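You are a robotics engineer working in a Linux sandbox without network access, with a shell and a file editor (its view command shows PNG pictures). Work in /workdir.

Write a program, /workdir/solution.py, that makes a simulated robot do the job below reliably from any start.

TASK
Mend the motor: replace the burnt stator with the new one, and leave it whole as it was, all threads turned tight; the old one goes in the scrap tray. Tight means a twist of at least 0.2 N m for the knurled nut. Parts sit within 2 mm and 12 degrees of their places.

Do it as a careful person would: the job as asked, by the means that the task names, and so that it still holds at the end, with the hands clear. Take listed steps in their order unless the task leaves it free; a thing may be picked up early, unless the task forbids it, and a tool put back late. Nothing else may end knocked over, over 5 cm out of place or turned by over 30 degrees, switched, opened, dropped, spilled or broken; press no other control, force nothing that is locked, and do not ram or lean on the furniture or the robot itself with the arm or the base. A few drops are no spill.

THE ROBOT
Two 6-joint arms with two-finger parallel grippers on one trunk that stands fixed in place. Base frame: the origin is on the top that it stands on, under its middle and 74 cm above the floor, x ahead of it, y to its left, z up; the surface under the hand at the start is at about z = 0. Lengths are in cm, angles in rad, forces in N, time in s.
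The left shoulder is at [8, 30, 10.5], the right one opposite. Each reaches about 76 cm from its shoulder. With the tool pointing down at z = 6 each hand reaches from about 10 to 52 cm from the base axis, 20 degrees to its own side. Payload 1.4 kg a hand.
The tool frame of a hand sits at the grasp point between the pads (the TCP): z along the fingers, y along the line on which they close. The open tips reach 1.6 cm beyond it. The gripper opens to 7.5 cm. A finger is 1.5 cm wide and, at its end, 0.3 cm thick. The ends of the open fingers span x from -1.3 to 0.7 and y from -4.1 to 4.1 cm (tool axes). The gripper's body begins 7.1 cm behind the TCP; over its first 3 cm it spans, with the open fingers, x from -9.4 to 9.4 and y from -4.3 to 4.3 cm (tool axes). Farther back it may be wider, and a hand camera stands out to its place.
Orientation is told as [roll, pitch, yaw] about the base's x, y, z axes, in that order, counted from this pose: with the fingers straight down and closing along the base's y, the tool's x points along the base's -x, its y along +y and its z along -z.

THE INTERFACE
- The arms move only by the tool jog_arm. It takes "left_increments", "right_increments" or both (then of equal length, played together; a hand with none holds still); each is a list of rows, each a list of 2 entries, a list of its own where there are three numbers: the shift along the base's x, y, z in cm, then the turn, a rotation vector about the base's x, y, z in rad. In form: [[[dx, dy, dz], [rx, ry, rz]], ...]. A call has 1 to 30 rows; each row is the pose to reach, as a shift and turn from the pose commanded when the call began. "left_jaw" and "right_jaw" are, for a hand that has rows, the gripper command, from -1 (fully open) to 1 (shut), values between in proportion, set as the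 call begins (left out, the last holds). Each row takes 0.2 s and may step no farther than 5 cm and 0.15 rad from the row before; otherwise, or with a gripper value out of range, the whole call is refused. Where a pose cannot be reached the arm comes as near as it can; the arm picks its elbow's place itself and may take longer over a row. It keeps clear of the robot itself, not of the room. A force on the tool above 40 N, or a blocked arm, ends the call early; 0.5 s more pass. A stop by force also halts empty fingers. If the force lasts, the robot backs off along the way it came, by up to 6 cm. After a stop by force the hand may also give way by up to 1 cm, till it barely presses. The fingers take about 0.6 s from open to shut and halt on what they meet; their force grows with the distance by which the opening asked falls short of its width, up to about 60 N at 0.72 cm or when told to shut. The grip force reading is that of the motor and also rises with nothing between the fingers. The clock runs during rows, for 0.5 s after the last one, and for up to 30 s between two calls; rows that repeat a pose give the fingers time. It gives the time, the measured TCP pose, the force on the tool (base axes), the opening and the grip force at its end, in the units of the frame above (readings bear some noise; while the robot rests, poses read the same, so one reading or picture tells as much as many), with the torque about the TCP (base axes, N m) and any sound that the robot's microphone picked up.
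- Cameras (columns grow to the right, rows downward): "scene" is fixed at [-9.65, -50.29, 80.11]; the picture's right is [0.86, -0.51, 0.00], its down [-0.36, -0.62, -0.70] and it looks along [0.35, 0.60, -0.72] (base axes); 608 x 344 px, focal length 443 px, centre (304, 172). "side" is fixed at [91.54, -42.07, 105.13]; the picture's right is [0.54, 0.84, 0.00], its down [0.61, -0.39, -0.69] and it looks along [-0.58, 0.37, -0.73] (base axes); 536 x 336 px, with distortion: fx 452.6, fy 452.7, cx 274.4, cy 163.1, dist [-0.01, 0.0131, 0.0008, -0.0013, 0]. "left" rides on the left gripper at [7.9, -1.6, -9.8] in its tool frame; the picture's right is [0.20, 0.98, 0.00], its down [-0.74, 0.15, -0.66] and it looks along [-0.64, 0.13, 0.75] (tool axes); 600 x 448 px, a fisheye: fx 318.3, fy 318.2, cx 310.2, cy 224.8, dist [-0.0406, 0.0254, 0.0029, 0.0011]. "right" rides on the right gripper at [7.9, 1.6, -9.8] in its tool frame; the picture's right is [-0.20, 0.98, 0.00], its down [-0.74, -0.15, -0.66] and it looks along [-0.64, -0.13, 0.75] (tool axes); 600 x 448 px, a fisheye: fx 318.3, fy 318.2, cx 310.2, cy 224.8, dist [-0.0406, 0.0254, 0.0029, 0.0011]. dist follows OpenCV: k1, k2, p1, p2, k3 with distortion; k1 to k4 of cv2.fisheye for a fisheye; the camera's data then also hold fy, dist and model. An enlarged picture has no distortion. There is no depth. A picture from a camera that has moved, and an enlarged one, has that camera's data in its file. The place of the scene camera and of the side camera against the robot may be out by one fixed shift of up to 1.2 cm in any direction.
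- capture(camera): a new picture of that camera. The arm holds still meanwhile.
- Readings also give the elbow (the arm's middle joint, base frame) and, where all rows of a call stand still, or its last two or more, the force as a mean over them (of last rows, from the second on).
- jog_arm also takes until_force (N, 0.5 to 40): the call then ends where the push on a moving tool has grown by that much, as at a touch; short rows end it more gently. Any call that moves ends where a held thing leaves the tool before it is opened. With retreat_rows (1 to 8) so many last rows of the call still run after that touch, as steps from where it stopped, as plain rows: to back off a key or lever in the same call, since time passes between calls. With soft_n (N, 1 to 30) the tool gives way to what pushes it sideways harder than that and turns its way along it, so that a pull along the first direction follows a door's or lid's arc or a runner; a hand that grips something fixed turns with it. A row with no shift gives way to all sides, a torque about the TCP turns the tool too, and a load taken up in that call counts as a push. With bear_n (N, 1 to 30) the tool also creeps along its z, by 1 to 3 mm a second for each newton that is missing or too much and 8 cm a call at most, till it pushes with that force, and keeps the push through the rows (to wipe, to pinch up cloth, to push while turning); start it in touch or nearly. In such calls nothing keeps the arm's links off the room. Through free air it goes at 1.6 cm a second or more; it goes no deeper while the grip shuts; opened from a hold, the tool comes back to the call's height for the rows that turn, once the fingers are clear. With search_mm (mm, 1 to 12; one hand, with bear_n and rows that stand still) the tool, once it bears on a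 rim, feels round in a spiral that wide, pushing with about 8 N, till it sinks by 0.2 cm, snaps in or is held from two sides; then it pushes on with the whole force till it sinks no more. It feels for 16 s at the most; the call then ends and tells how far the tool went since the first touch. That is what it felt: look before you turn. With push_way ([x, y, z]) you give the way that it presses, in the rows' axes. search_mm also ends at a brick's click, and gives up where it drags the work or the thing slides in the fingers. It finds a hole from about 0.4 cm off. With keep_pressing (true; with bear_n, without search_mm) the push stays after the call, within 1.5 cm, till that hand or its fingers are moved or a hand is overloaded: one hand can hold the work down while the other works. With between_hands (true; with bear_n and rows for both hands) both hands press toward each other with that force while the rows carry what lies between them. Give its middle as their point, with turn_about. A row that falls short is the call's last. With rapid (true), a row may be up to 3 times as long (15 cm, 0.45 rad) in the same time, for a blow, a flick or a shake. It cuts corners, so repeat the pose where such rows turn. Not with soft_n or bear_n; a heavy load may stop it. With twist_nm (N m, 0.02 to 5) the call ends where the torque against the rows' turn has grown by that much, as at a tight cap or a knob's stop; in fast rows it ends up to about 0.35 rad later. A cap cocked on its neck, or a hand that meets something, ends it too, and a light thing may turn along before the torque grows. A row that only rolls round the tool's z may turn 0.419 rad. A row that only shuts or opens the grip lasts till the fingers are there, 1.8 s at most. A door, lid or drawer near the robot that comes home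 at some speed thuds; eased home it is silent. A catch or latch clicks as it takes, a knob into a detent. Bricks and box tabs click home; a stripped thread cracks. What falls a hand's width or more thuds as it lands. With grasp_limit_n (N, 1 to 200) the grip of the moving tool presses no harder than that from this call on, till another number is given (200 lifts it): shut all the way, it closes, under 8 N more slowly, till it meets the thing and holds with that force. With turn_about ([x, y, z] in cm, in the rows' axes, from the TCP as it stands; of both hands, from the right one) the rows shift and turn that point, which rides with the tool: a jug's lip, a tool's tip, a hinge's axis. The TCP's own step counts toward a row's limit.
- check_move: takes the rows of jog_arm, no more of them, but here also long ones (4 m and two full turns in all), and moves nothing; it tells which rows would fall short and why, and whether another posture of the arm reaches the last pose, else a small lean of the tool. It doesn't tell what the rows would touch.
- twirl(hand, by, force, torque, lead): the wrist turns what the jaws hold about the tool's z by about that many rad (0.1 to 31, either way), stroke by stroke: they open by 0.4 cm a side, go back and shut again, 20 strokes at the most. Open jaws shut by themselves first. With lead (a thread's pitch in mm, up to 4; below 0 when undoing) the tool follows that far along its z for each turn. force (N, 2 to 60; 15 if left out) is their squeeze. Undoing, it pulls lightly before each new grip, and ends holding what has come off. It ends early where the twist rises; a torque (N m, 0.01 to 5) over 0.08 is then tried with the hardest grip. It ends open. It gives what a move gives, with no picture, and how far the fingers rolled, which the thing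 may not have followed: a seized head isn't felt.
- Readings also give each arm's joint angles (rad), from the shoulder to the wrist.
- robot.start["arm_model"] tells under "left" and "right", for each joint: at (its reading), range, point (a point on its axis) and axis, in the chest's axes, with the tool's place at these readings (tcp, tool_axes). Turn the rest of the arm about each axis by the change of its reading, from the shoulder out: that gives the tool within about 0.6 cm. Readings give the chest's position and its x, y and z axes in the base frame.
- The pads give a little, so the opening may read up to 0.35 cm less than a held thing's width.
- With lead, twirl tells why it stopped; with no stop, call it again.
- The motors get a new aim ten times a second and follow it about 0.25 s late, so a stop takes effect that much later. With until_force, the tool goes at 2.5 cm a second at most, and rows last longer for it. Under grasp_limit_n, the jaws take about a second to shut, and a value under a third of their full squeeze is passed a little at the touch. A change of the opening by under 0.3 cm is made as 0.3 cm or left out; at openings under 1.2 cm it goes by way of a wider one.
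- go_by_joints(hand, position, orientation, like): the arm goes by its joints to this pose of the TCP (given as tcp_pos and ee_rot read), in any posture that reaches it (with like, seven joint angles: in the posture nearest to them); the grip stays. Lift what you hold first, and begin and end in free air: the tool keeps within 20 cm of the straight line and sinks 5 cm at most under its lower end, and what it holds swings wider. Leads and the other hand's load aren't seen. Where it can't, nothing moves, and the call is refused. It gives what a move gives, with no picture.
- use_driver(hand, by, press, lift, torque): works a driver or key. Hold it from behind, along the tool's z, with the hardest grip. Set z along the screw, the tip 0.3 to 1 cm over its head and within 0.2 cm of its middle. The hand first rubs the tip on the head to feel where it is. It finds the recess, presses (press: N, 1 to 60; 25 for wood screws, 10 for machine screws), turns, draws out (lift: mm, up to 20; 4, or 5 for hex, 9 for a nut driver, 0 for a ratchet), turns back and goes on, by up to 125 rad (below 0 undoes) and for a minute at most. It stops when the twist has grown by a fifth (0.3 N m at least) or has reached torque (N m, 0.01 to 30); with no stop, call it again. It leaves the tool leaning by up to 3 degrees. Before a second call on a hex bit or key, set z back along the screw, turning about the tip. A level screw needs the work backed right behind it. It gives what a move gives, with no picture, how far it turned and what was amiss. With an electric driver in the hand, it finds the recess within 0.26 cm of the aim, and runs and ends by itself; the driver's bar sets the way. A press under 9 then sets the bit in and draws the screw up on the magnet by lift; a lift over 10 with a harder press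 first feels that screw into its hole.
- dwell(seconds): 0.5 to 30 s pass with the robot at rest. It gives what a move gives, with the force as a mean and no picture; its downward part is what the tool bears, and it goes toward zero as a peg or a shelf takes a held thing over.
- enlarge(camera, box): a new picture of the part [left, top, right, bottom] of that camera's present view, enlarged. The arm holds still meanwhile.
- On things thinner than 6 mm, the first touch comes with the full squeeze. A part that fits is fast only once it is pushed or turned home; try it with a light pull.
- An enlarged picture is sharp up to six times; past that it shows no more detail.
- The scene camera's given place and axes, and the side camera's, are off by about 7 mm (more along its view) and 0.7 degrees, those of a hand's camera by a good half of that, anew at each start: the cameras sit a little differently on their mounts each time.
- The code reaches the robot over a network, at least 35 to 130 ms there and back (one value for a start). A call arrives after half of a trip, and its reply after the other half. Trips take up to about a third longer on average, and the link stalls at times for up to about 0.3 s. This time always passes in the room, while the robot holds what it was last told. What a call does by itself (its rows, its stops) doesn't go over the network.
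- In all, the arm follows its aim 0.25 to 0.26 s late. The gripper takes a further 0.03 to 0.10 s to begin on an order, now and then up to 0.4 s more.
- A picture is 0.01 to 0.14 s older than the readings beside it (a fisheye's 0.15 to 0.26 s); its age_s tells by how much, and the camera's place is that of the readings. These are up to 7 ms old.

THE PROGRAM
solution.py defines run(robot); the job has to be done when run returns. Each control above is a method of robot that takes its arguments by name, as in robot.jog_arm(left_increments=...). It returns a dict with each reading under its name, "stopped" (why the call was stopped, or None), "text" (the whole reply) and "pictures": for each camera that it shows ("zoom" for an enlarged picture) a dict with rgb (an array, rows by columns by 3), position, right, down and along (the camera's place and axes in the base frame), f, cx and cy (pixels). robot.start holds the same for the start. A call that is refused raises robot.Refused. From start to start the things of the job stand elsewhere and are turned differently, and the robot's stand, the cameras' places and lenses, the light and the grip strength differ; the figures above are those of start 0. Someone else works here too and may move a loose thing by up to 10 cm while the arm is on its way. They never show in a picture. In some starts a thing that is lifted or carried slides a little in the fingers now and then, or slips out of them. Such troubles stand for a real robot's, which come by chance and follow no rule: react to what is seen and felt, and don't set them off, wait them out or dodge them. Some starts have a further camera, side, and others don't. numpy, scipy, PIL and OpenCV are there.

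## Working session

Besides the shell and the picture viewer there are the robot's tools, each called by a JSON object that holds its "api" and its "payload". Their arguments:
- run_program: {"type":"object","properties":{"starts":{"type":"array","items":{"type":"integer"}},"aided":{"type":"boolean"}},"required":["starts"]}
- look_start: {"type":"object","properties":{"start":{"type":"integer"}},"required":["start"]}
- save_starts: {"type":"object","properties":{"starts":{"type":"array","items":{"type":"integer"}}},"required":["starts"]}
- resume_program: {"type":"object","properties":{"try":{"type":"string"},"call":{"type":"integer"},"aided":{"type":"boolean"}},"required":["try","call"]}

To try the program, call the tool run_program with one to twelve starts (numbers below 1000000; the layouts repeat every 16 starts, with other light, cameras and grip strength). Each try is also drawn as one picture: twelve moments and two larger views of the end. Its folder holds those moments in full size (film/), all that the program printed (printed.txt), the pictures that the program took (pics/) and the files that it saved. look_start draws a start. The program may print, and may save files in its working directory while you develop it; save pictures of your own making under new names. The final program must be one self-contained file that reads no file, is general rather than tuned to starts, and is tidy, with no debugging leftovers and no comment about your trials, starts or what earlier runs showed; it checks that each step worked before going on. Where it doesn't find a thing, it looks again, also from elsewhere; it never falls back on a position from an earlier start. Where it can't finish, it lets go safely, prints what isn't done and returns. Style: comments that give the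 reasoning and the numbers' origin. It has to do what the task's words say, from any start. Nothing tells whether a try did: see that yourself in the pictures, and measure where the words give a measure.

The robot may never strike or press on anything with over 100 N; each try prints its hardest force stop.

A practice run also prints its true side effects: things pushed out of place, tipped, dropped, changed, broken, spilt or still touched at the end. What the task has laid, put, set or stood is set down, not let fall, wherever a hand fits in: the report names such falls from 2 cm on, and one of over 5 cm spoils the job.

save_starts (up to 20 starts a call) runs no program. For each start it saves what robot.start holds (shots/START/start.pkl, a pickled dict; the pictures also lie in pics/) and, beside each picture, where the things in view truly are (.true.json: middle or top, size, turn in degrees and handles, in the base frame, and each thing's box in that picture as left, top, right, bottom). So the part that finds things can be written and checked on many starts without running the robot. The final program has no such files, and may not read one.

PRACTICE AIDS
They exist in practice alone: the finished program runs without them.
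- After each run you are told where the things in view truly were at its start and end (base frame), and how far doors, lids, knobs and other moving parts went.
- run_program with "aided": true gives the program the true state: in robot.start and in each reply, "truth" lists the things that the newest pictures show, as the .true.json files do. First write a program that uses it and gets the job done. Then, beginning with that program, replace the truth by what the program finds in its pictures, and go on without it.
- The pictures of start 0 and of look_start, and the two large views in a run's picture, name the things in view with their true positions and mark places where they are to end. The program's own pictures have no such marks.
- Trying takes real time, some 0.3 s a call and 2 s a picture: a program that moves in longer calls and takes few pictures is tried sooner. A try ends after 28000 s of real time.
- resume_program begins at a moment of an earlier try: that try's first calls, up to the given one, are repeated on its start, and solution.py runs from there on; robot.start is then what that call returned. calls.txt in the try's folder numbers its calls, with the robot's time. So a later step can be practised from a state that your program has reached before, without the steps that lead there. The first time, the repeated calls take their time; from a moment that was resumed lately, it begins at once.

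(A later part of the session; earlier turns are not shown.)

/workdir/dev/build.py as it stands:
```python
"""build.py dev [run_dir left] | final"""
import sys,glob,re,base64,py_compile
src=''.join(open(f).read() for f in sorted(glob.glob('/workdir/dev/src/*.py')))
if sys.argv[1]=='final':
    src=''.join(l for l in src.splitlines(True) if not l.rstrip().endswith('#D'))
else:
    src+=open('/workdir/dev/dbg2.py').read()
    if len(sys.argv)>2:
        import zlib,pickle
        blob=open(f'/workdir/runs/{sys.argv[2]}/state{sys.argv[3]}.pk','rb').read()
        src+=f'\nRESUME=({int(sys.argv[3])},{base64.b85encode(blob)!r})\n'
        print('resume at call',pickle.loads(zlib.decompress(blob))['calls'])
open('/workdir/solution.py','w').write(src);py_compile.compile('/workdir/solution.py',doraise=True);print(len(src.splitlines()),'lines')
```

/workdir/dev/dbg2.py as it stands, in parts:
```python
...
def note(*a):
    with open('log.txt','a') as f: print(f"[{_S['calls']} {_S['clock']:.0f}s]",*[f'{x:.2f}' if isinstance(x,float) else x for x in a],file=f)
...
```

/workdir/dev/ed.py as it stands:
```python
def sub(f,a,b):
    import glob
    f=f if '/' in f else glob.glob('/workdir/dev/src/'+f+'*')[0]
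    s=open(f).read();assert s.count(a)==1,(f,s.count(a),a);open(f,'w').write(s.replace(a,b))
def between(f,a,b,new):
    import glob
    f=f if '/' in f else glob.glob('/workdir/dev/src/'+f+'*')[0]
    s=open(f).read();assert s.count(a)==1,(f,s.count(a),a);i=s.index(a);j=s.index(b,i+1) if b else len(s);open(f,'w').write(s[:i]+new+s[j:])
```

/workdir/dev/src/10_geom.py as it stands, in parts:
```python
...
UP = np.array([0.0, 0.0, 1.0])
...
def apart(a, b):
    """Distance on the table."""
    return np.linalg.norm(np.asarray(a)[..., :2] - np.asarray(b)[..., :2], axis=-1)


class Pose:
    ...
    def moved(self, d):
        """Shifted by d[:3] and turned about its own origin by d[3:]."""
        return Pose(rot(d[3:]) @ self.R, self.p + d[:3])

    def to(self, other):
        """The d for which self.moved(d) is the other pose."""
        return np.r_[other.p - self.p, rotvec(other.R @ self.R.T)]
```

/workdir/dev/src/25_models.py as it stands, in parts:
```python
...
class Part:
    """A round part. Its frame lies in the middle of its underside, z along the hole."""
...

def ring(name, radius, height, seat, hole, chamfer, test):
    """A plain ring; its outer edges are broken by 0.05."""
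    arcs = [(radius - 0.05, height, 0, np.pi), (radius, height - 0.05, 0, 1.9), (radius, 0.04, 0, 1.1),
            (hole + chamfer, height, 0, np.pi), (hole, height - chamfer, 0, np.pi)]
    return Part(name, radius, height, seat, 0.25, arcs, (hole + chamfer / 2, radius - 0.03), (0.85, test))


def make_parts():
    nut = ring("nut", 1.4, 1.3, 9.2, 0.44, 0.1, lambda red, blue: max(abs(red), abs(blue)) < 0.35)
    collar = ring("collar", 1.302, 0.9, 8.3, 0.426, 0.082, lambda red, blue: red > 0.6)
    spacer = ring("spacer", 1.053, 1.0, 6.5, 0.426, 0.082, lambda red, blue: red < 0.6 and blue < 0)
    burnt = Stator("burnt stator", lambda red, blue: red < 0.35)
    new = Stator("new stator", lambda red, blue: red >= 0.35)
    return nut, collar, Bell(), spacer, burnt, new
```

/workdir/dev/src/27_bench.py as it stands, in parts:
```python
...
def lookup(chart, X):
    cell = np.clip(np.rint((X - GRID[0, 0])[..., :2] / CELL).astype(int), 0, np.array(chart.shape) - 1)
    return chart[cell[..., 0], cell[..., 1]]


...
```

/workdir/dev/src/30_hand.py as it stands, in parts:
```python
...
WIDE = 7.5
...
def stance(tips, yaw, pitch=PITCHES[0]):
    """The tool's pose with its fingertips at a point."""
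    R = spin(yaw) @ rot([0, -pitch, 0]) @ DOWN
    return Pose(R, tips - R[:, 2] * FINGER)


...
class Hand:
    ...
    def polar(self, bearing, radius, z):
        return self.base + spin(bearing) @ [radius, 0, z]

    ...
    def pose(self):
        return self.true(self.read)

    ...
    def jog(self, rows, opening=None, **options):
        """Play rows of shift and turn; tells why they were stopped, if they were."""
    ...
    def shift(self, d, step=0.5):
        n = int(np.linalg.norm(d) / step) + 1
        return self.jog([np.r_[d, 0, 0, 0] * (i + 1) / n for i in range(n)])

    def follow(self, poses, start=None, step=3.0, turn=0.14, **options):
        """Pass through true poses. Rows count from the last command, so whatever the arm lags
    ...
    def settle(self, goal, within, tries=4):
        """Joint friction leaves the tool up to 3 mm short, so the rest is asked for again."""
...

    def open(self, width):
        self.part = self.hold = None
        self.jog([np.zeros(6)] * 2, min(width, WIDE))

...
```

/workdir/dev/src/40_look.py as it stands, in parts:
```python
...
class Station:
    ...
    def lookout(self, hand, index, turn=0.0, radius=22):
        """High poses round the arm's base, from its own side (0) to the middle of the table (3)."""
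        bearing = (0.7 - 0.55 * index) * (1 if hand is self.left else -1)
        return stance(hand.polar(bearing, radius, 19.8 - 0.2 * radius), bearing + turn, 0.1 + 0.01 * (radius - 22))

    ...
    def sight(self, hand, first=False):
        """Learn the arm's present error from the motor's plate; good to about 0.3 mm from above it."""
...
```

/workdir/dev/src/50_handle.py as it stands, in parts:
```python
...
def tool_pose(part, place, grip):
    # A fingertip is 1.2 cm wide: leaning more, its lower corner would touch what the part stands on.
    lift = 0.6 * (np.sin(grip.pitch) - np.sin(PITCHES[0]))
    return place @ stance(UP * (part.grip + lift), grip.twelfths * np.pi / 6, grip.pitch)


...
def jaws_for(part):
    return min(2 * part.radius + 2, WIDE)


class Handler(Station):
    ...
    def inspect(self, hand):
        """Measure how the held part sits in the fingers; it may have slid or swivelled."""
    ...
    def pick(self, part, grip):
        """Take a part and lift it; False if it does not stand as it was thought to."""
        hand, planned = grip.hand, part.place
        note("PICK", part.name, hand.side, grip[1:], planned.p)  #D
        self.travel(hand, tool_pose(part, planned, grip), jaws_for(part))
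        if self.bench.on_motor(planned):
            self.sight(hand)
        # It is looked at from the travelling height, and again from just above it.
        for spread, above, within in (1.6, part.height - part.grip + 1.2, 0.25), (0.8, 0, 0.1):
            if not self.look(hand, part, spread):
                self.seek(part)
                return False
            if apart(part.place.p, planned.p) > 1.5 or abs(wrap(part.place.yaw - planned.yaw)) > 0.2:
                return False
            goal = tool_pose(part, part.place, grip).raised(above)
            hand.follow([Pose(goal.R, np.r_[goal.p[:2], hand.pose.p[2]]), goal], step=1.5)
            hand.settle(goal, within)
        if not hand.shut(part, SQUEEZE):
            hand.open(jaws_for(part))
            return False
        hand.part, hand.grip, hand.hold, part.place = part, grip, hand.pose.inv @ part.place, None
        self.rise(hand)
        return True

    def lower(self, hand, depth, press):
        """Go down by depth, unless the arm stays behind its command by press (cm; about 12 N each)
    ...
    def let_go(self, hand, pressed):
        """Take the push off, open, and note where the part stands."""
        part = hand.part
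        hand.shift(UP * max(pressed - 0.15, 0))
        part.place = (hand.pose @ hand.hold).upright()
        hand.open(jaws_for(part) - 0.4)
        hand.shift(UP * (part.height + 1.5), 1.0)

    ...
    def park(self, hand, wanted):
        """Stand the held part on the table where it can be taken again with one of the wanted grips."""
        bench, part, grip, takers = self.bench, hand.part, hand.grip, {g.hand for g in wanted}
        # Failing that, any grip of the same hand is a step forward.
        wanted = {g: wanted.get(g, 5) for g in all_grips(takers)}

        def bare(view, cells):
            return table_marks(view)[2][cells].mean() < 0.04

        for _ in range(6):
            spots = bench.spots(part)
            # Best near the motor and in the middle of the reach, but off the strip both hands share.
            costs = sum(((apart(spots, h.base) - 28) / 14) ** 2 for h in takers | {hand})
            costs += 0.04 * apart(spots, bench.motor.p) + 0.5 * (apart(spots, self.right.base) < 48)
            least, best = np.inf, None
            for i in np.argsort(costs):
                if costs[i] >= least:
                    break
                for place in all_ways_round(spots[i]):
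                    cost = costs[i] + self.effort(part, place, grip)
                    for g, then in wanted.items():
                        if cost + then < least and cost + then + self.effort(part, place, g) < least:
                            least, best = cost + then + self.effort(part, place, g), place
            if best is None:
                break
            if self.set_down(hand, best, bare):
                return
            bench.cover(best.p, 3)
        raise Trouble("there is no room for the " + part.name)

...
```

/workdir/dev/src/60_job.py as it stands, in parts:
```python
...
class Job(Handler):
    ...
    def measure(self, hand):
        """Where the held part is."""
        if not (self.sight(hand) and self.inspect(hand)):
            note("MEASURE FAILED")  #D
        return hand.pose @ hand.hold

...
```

View /workdir/pics/a.png

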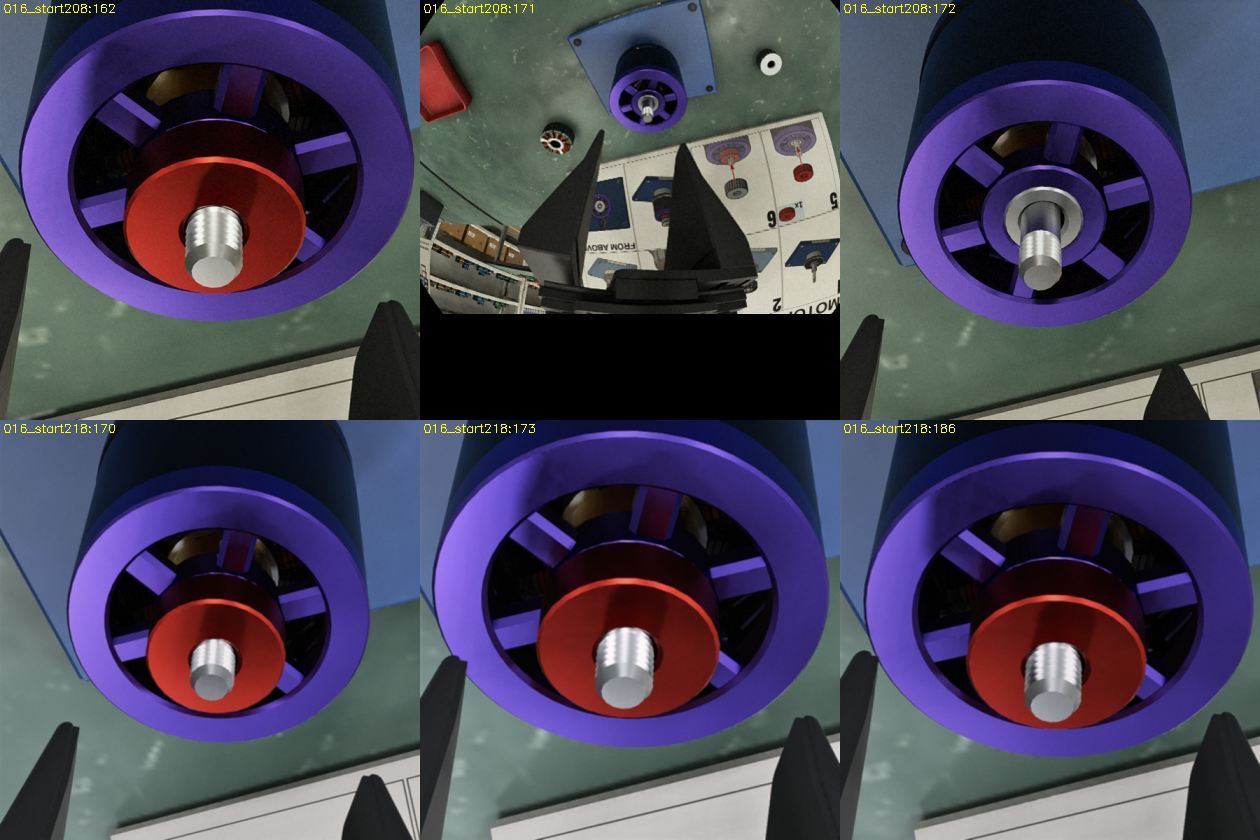

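```bash
cd /workdir; cat > solution.py <<'EOF'
import numpy as np
def show(r):
    print(r['clock'],r['left_tcp_pos'],r['left_ee_rot'],'o',r['left_opening'],'g',r['left_gripper_force'],'F',r['left_force'],r['left_wrist_torque'],r['stopped'],[(t['centre'],t['yaw'],t['tilt']) for t in r.get('truth',[]) if 'collar' in t['name']])
def run(robot):
    show(robot.start)
    r=robot.enlarge(camera='left',box=[200,100,440,340]);show(r)
    r=robot.jog_arm(left_increments=[[[0,0,0],[0,0,0]]]*2,left_jaw=1,grasp_limit_n=35);show(r);print(r['text'][:600])
    r=robot.enlarge(camera='left',box=[200,100,440,340]);show(r)
EOF
```

```text
(no output)
```

{"api": "resume_program", "payload": {"try": "016_start208", "call": 165, "aided": true}}

```text
start 208: the program crashed; ended at 263 s after 1 calls; force stops 0; side effects: mend bell is still touched; mend collar is still touched; picture: runs/017_start208/film.png
truly, at the start (base frame, cm): new stator middle [37.6, -2.0, 1.1], turned -40.0 degrees; brass spacer middle [31.0, 13.0, 7.0], turned -90.0 degrees; purple rotor bell middle [31.0, 13.0, 6.1], turned -90.0 degrees; red collar middle [31.0, 13.0, 8.7], turned -90.0 degrees; knurled nut middle [31.0, 13.0, 9.8], turned -90.0 degrees; burnt stator middle [31.0, 13.0, 5.4], turned -90.0 degrees; mend scrap top [20.3, -16.9, 0.4], turned -101.0 degrees; leaflet middle [54.0, 15.5, 13.3], turned -86.0 degrees; scrap tray middle [20.3, -16.9, 1.1], turned -101.0 degrees
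truly, at the end (base frame, cm): new stator middle [37.6, -2.0, 1.1], turned -40.0 degrees; brass spacer middle [31.0, 13.0, 7.0], turned -90.0 degrees; purple rotor bell middle [31.0, 13.0, 6.2], turned -90.0 degrees; red collar middle [31.0, 13.1, 9.6], turned -63.0 degrees; knurled nut middle [33.8, 26.1, 0.7], turned -85.0 degrees; burnt stator middle [31.0, 13.0, 5.4], turned -90.0 degrees; mend scrap top [20.3, -16.9, 0.4], turned -101.0 degrees; leaflet middle [54.0, 15.5, 13.3], turned -86.0 degrees; scrap tray middle [20.3, -16.9, 1.1], turned -101.0 degrees
263.3 [31.0, 13.52, 9.87] [-0.024, -0.114, -0.524] o 4.71 g 0.1 F [0.0, -0.8, 3.8] [0.06, -0.05, -0.01] None [([31.0, 13.1, 9.5], -63.0, 0)]
Traceback (most recent call last):
  File "solution.py", line 6, in run
    r=robot.enlarge(camera='left',box=[200,100,440,340]);show(r)
                                                         ~~~~^^^
  File "solution.py", line 3, in show
    print(r['clock'],r['left_tcp_pos'],r['left_ee_rot'],'o',r['left_opening'],'g',r['left_gripper_force'],'F',r['left_force'],r['left_wrist_torque'],r['stopped'],[(t['centre'],t['yaw'],t['tilt']) for t in r.get('truth',[]) if 'collar' in t['name']])
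          ~^^^^^^^^^
KeyError: 'clock'
```

```bash
cd /workdir; ls runs/017_start208/pics runs/017_start208/film | tail -22; cat > solution.py <<'EOF'
import numpy as np
def show(r):
    print(r.get('clock'),r.get('left_tcp_pos'),'o',r.get('left_opening'),'F',r.get('left_force'),r.get('stopped'),[(t['centre'],t['yaw'],t['tilt']) for t in r.get('truth',[]) if 'collar' in t['name'] or 'bell' in t['name']])
def run(robot):
    show(robot.start)
    for i in range(3):
        r=robot.enlarge(camera='left',box=[200,100,440,340]);show(r)
        show(robot.dwell(seconds=0.5))
EOF
```

```text
runs/017_start208/film:
00_0s.png
01_18s.png
02_31s.png
03_53s.png
04_78s.png
05_100s.png
06_117s.png
07_145s.png
08_172s.png
09_207s.png
10_235s.png
11_263s.png

runs/017_start208/pics:
196_zoom.json
196_zoom.png
```

{"api": "resume_program", "payload": {"try": "016_start208", "call": 164, "aided": true}}

```text
start 208: the program ran to its end; ended at 266 s after 6 calls; force stops 0; side effects: mend bell is still touched; mend collar is still touched; picture: runs/018_start208/film.png
truly, at the start (base frame, cm): new stator middle [37.6, -2.0, 1.1], turned -40.0 degrees; brass spacer middle [31.0, 13.0, 7.0], turned -90.0 degrees; purple rotor bell middle [31.0, 13.0, 6.1], turned -90.0 degrees; red collar middle [31.0, 13.0, 8.7], turned -90.0 degrees; knurled nut middle [31.0, 13.0, 9.8], turned -90.0 degrees; burnt stator middle [31.0, 13.0, 5.4], turned -90.0 degrees; mend scrap top [20.3, -16.9, 0.4], turned -101.0 degrees; leaflet middle [54.0, 15.5, 13.3], turned -86.0 degrees; scrap tray middle [20.3, -16.9, 1.1], turned -101.0 degrees
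truly, at the end (base frame, cm): new stator middle [37.6, -2.0, 1.1], turned -40.0 degrees; brass spacer middle [31.0, 13.0, 7.0], turned -90.0 degrees; purple rotor bell middle [31.0, 13.0, 6.2], turned -90.0 degrees; red collar middle [30.4, 14.8, 9.6], turned 42.0 degrees; knurled nut middle [33.8, 26.1, 0.7], turned -85.0 degrees; burnt stator middle [31.0, 13.0, 5.4], turned -90.0 degrees; mend scrap top [20.3, -16.9, 0.4], turned -101.0 degrees; leaflet middle [54.0, 15.5, 13.3], turned -86.0 degrees; scrap tray middle [20.3, -16.9, 1.1], turned -101.0 degrees
262.5 [30.97, 13.48, 9.87] o 4.71 F [1.0, -1.0, 4.2] None [([31.0, 13.0, 6.2], -90.0, 0), ([31.0, 13.1, 9.0], -63.0, 0)]
None None o None F None None [([31.0, 13.0, 6.2], -90.0, 0), ([31.0, 13.1, 9.0], -63.0, 0)]
263.6 [30.97, 13.48, 9.87] o 4.71 F [1.5, -0.5, 3.7] None [([31.0, 13.0, 6.2], -90.0, 0), ([31.0, 13.1, 9.8], -63.0, 0)]
None None o None F None None [([31.0, 13.0, 6.2], -90.0, 0), ([31.0, 13.1, 9.8], -64.0, 0)]
264.7 [30.97, 13.48, 9.87] o 4.71 F [0.9, -1.7, 3.2] None [([31.0, 13.0, 6.2], -90.0, 0), ([30.4, 14.8, 9.6], 42.0, 127)]
None None o None F None None [([31.0, 13.0, 6.2], -90.0, 0), ([30.4, 14.8, 9.6], 42.0, 127)]
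265.8 [30.97, 13.48, 9.87] o 4.71 F [2.0, -2.0, 2.8] None [([31.0, 13.0, 6.2], -90.0, 0), ([30.4, 14.8, 9.6], 42.0, 127)]
```

```bash
cd /workdir; python3 - <<'EOF'
import glob,cv2,numpy as np
ims=[cv2.resize(cv2.imread(p),(420,420)) for p in sorted(glob.glob('runs/018_start208/pics/*.png'))]
cv2.imwrite('pics/a.png',np.hstack(ims))
EOF
```

```text
(no output)
```

View /workdir/pics/a.png

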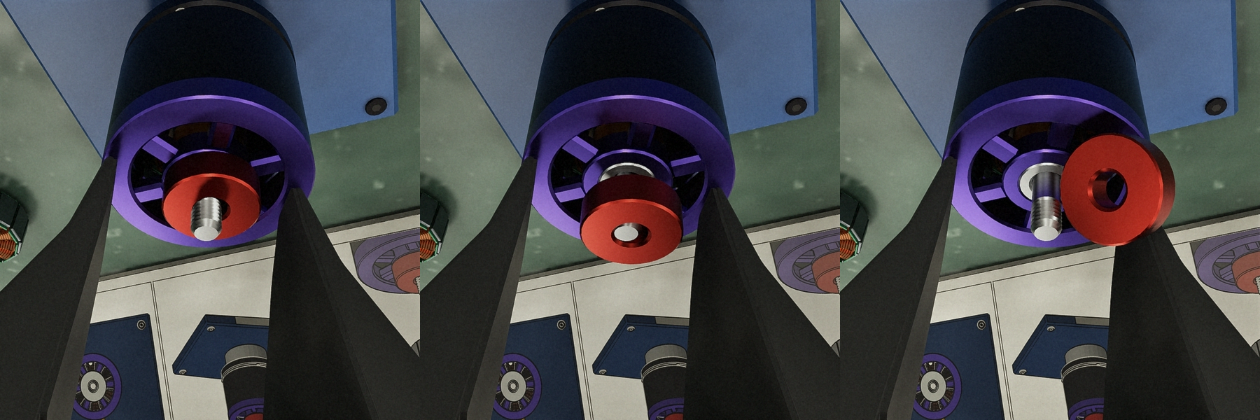

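{"api": "resume_program", "payload": {"try": "016_start208", "call": 163, "aided": true}}

```text
start 208: the program ran to its end; ended at 265 s after 6 calls; force stops 0; side effects: none; picture: runs/019_start208/film.png
truly, at the start (base frame, cm): new stator middle [37.6, -2.0, 1.1], turned -40.0 degrees; brass spacer middle [31.0, 13.0, 7.0], turned -90.0 degrees; purple rotor bell middle [31.0, 13.0, 6.1], turned -90.0 degrees; red collar middle [31.0, 13.0, 8.7], turned -90.0 degrees; knurled nut middle [31.0, 13.0, 9.8], turned -90.0 degrees; burnt stator middle [31.0, 13.0, 5.4], turned -90.0 degrees; mend scrap top [20.3, -16.9, 0.4], turned -101.0 degrees; leaflet middle [54.0, 15.5, 13.3], turned -86.0 degrees; scrap tray middle [20.3, -16.9, 1.1], turned -101.0 degrees
truly, at the end (base frame, cm): new stator middle [37.6, -2.0, 1.1], turned -40.0 degrees; brass spacer middle [31.0, 13.0, 7.0], turned -90.0 degrees; purple rotor bell middle [31.0, 13.0, 6.2], turned -90.0 degrees; red collar middle [31.0, 13.0, 8.8], turned -64.0 degrees; knurled nut middle [33.8, 26.1, 0.7], turned -85.0 degrees; burnt stator middle [31.0, 13.0, 5.4], turned -90.0 degrees; mend scrap top [20.3, -16.9, 0.4], turned -101.0 degrees; leaflet middle [54.0, 15.5, 13.3], turned -86.0 degrees; scrap tray middle [20.3, -16.9, 1.1], turned -101.0 degrees
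261.7 [31.03, 13.48, 10.04] o 4.71 F [1.1, -1.0, 2.9] None [([31.0, 13.0, 6.2], -90.0, 0), ([31.0, 13.0, 8.8], -64.0, 0)]
None None o None F None None [([31.0, 13.0, 6.2], -90.0, 0), ([31.0, 13.0, 8.8], -64.0, 0)]
262.9 [31.0, 13.46, 10.02] o 4.71 F [0.1, 0.4, 1.8] None [([31.0, 13.0, 6.2], -90.0, 0), ([31.0, 13.0, 8.8], -64.0, 0)]
None None o None F None None [([31.0, 13.0, 6.2], -90.0, 0), ([31.0, 13.0, 8.8], -64.0, 0)]
264.0 [31.0, 13.46, 10.02] o 4.71 F [-0.5, -0.8, 1.3] None [([31.0, 13.0, 6.2], -90.0, 0), ([31.0, 13.0, 8.8], -64.0, 0)]
None None o None F None None [([31.0, 13.0, 6.2], -90.0, 0), ([31.0, 13.0, 8.8], -64.0, 0)]
265.1 [31.0, 13.46, 10.01] o 4.71 F [0.6, -1.1, 1.0] None [([31.0, 13.0, 6.2], -90.0, 0), ([31.0, 13.0, 8.8], -64.0, 0)]
```

```bash
cd /workdir; grep -E "(look|inspect) collar|STEP" runs/016_start211/log.txt | sed 's/  */ /g' | sed 's/\[[0-9. -]*\] \[.*| true/ true/' | cut -c1-110 | sed -n '3,40p' | grep -v "STEP.*\(bell\|spacer\|stator\)"; python3 - <<'EOF'
import re,glob
# the height of the fingertips when the fingers shut on each part at the motor
for name in('collar','spacer'):
    zs=[]
    for f in sorted(glob.glob('/workdir/runs/01[346]_start*/log.txt')):
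        t=open(f).read()
        if f'STEP take off the {name}' not in t: continue
        t=t.split(f'STEP take off the {name}')[1]
        m=re.search(r'jog l 2 \[0\. 0\. 0\.\] tips \[([^\]]*)\]',t)
        if m: zs.append(float(m.group(1).split()[2]))
    print(name,sorted(zs))
EOF
```

```text
[168 262s] STEP take off the collar
[173 267s] look collar 0.79  true [36.0, 18.0] z8.35 y-90.0 t0
[178 271s] look collar 0.84  true [36.0, 18.0] z8.35 y-90.0 t0
[186 279s] inspect collar 0.83  true [36.1, 17.9] z12.05 y-90.0 t0
[189 283s] inspect collar 0.86  true [32.2, 39.8] z3.95 y-30.0 t1
[203 295s] look collar 0.91  true [32.0, 40.0] z0.05 y-29.0 t0
[539 580s] STEP put on the collar
[542 585s] look collar 0.98  true [32.0, 40.0] z0.05 y-29.0 t0
[545 588s] look collar 0.91  true [32.0, 40.0] z0.05 y-29.0 t0
[554 597s] inspect collar 0.86  true [31.9, 40.0] z3.95 y-29.0 t1
[558 601s] inspect collar 0.82  true [36.2, 18.1] z12.65 y-90.0 t1
[561 602s] inspect collar 0.83  true [35.9, 18.0] z11.15 y-91.0 t1
[564 604s] inspect collar 0.82  true [36.0, 17.9] z10.75 y-91.0 t0
[567 604s] inspect collar 0.83  true [35.9, 18.0] z10.15 y-91.0 t0
[570 606s] inspect collar 0.84  true [35.9, 18.0] z9.95 y-90.0 t0
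[573 607s] inspect collar 0.85  true [36.0, 18.0] z10.05 y-90.0 t0
[576 608s] inspect collar 0.85  true [35.8, 18.2] z10.15 y-90.0 t0
[579 609s] inspect collar 0.86  true [36.0, 18.1] z10.35 y-90.0 t0
[590 616s] inspect collar 0.84  true [36.0, 18.0] z8.35 y-90.0 t1
[595 620s] look collar 0.84  true [36.0, 18.0] z8.35 y111.0 t0
[595 620s] STEP screw the nut on tight
collar [8.36, 8.38, 8.39, 8.41, 8.42, 8.46, 8.47, 8.49, 8.5, 8.5, 8.5, 8.5, 8.52, 8.53, 8.53, 8.53, 8.55, 8.55, 8.57, 8.57, 8.57, 8.6, 8.61, 8.61, 8.74, 8.76, 8.93]
spacer [6.58, 6.6, 6.63, 6.63, 6.64, 6.65, 6.65, 6.66, 6.67, 6.67, 6.68, 6.68, 6.7, 6.71, 6.71, 6.73, 6.74, 6.75, 6.75, 6.77, 6.8, 6.81, 6.82, 6.86, 6.93, 6.98]
```

```bash
cd /workdir; python3 dev/build.py final; cat >> solution.py <<'EOF'

def run(robot):
    job=Job(robot);h=job.left
    h.follow([h.pose.moved(np.array([-1,0,3,0,0,0])), job.lookout(h,0)],opening=4.6)
    first=True
    for bearing in (0.0,-0.9):
      for pitch in (0.33,0.17,0.0,-0.17,-0.35):
        out=[]
        for turn in (0,0.8,1.2,1.57,1.85,-0.8,-1.2,-1.57,-1.85):
            lo=None
            for r in (20,17,15,13.5,12,11,10,9,8):
                rows=[h.read.to(stance(h.polar(bearing,20,12.4),bearing+turn,pitch)),h.read.to(stance(h.polar(bearing,r,12.4),bearing+turn,pitch)),h.read.to(stance(h.polar(bearing,r,0.3),bearing+turn,pitch))]
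                t=robot.check_move(left_increments=[[list(map(float,d[:3])),list(map(float,d[3:]))] for d in rows])['text']
                if first: print(t);first=False
                if 'short' in t and 'no row' not in t.lower() and 'none' not in t.lower():
                    why=t;break
                lo=r
            out.append(lo)
        print(bearing,pitch,out,why[:230].replace('\n',' '))
EOF
```

```text
Traceback (most recent call last):
  File "/workdir/solution.py", line 1329
    return hand.pose @ hand.hold
    ^^^^^^
IndentationError: expected an indented block after 'if' statement on line 1328

During handling of the above exception, another exception occurred:

Traceback (most recent call last):
  File "/workdir/dev/build.py", line 13, in <module>
    open('/workdir/solution.py','w').write(src);py_compile.compile('/workdir/solution.py',doraise=True);print(len(src.splitlines()),'lines')
                                                ~~~~~~~~~~~~~~~~~~^^^^^^^^^^^^^^^^^^^^^^^^^^^^^^^^^^^^^
py_compile.PyCompileError: Sorry: IndentationError: expected an indented block after 'if' statement on line 1328 (solution.py, line 1329)
```

{"api": "resume_program", "payload": {"try": "016_start208", "call": 0, "aided": true}}

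```text
refused: call: 1 to 227 in that try
```

```bash
cd /workdir; tail -22 solution.py > /tmp/probe.py; cd dev; python3 - <<'EOF'
from ed import *
sub('60','''        """Where the held part is."""
        if not (self.sight(hand) and self.inspect(hand)):
            note("MEASURE FAILED")  #D
''','''        """Where the held part is, by fresh looks at the motor and at the part."""
        if self.sight(hand):
            self.inspect(hand)
''')
EOF
cd ..; python3 dev/build.py final; cat /tmp/probe.py >> solution.py; python3 -m py_compile solution.py; head -3 /tmp/probe.py
```

```text
1584 lines
        job.stand_back()
    except (Trouble, robot.Refused) as trouble:
        print("The hands are not clear: %s." % trouble)
```

{"api": "run_program", "payload": {"starts": [0], "aided": true}}

```text
start 0: the program ran to its end; ended at 48 s after 346 calls; force stops 0; side effects: none; picture: runs/020_start0/film.png
truly, at the start (base frame, cm): new stator middle [37.6, -2.0, 1.1], turned -40.0 degrees; brass spacer middle [31.0, 13.0, 7.0], turned -90.0 degrees; purple rotor bell middle [31.0, 13.0, 6.1], turned -90.0 degrees; red collar middle [31.0, 13.0, 8.7], turned -90.0 degrees; knurled nut middle [31.0, 13.0, 9.8], turned -90.0 degrees; burnt stator middle [31.0, 13.0, 5.4], turned -90.0 degrees; mend scrap top [20.3, -16.9, 0.4], turned -101.0 degrees; leaflet middle [54.0, 15.5, 13.3], turned -86.0 degrees; scrap tray middle [20.3, -16.9, 1.1], turned -101.0 degrees
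truly, at the end (base frame, cm): new stator middle [37.6, -2.0, 1.1], turned -40.0 degrees; brass spacer middle [31.0, 13.0, 7.0], turned -90.0 degrees; purple rotor bell middle [31.0, 13.0, 6.1], turned -90.0 degrees; red collar middle [31.0, 13.0, 8.7], turned -90.0 degrees; knurled nut middle [31.0, 13.0, 9.8], turned -90.0 degrees; burnt stator middle [31.0, 13.0, 5.4], turned -90.0 degrees; mend scrap top [20.3, -16.9, 0.4], turned -101.0 degrees; scrap tray middle [20.3, -16.9, 1.1], turned -101.0 degrees; leaflet middle [54.0, 15.5, 13.3], turned -86.0 degrees
ody; short by 3.7 cm and 0.0 rad; no clear posture reaches the last pose from here; it does with the tool turned by [-0.175, 0.192, -0.07] rad about the base axes)
0.0 0.33 [None, 13.5, 13.5, 15, 20, 13.5, 13.5, 17, 20] left hand would fall short: row 2 (row 2: joint 4 at its end (1 is at the shoulder); short by 2.5 cm and 0.035 rad; another posture of the arm reaches the last pose)
0.0 0.17 [20, 12, 13.5, 13.5, 17, 13.5, 13.5, 13.5, 17] left hand would fall short: row 2 (row 2: joint 4 at its end (1 is at the shoulder); short by 0.9 cm and 0.0 rad; another posture of the arm reaches the last pose)
0.0 0.0 [17, 11, 12, 12, 13.5, 13.5, 12, 13.5, 13.5] left hand would fall short: row 2, 3 (row 2: joint 4 at its end (1 is at the shoulder); short by 1.8 cm and 0.0 rad; no clear posture reaches the last pose from here; it does with the tool turned by [0.07, 0.244, 0.0] rad about th
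0.0 -0.17 [15, 12, 12, 13.5, 13.5, 13.5, 13.5, 13.5, 13.5] left hand would fall short: row 2, 3 (row 2: joint 4 at its end (1 is at the shoulder); short by 1.4 cm and 0.0 rad; another posture of the arm reaches the last pose)
0.0 -0.35 [None, None, 15, 13.5, 13.5, None, 17, 15, 15] left hand would fall short: row 2 (row 2: joint 4 at its end (1 is at the shoulder); short by 0.5 cm and 0.0 rad; another posture of the arm reaches the last pose)
-0.9 0.33 [None, 13.5, 13.5, 15, 20, 15, 13.5, None, None] left hand would fall short: row 1, 2, 3 (row 1: joint 4 at its end (1 is at the shoulder); short by 21.1 cm and 1.99 rad; another posture of the arm reaches the last pose)
-0.9 0.17 [20, 12, 13.5, 13.5, 17, 13.5, 13.5, None, None] left hand would fall short: row 1, 2, 3 (row 1: joint 4 at its end (1 is at the shoulder); short by 19.9 cm and 1.85 rad; another posture of the arm reaches the last pose)
-0.9 0.0 [17, 11, 12, 13.5, 13.5, 13.5, 13.5, None, None] left hand would fall short: row 1, 2, 3 (row 1: joint 4 at its end (1 is at the shoulder); short by 18.1 cm and 1.693 rad; another posture of the arm reaches the last pose)
-0.9 -0.17 [15, 12, 12, 13.5, 13.5, 13.5, 13.5, None, None] left hand would fall short: row 1, 2, 3 (row 1: joint 4 at its end (1 is at the shoulder); short by 14.9 cm and 1.396 rad; another posture of the arm reaches the last pose)
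-0.9 -0.35 [None, None, None, None, 13.5, None, 17, None, None] left hand would fall short: row 1, 2, 3 (row 1: joint 6 at its end (1 is at the shoulder); short by 14.1 cm and 1.292 rad; another posture of the arm reaches the last pose)
```

```bash
cd /workdir/dev; python3 - <<'EOF'
from ed import *
sub('25','def ring(name, radius, height, seat, hole, chamfer, test):','def ring(name, radius, height, seat, grip, hole, chamfer, test):')
sub('25','return Part(name, radius, height, seat, 0.25, arcs,','return Part(name, radius, height, seat, grip, arcs,')
sub('25','ring("nut", 1.4, 1.3, 9.2, 0.44,','ring("nut", 1.4, 1.3, 9.2, 0.25, 0.44,')
sub('25','ring("collar", 1.302, 0.9, 8.3, 0.426,','ring("collar", 1.302, 0.9, 8.3, 0.35, 0.426,')
sub('25','ring("spacer", 1.053, 1.0, 6.5, 0.426,','ring("spacer", 1.053, 1.0, 6.5, 0.38, 0.426,')
sub('50','''(0.8, 0, 0.1):''','''(0.8, 0.3, 0.15):''')
sub('50','''            hand.settle(goal, within)
        if not hand.shut''','''            hand.settle(goal, within)
        # Fingertips that rest on the bell's rim set it rattling, which shakes the collar off the
        # shaft. So they draw in for the last 3 mm, and end over the spokes, which lie deeper.
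        goal = tool_pose(part, part.place, grip)
        hand.follow([goal], opening=2 * part.radius + 0.7)
        hand.settle(goal, 0.1)
        if not hand.shut''')
sub('50','''        hand.open(jaws_for(part) - 0.4)
        hand.shift(UP * (part.height + 1.5), 1.0)''','''        hand.open(jaws_for(part) - 0.4, lift=0.4)
        hand.shift(UP * (part.height + 1.1), 1.0)''')
sub('30','''    def open(self, width):
        self.part = self.hold = None
        self.jog([np.zeros(6)] * 2, min(width, WIDE))''','''    def open(self, width, lift=0.0):
        """The arm trails by 0.25 s, so the fingers have let go before a lift sets in."""
        self.part = self.hold = None
        self.jog([np.zeros(6), np.r_[UP * lift, 0, 0, 0]], min(width, WIDE))''')
sub('50','''            # Best near the motor and in the middle of the reach, but off the strip both hands share.
            costs = sum(((apart(spots, h.base) - 28) / 14) ** 2 for h in takers | {hand})
            costs += 0.04 * apart(spots, bench.motor.p) + 0.5 * (apart(spots, self.right.base) < 48)
''','''            # Best near the motor and in the middle of the reach, but off the strip both hands share.
            costs = sum(((apart(spots, h.base) - 30) / 14) ** 2 for h in takers | {hand})
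            costs += 0.04 * apart(spots, bench.motor.p) + 0.5 * (apart(spots, self.right.base) < 48)
            # A hand gets no nearer than 14 cm to its arm's base: room is left for a shove of 10 cm.
            costs += sum(0.5 * np.maximum(24 - apart(spots, h.base), 0) for h in self.hands)
            costs += 0.1 * np.maximum(14 - lookup(bench.from_leaflet, spots), 0)
''')
EOF
python3 build.py dev
```

```text
1689 lines
```

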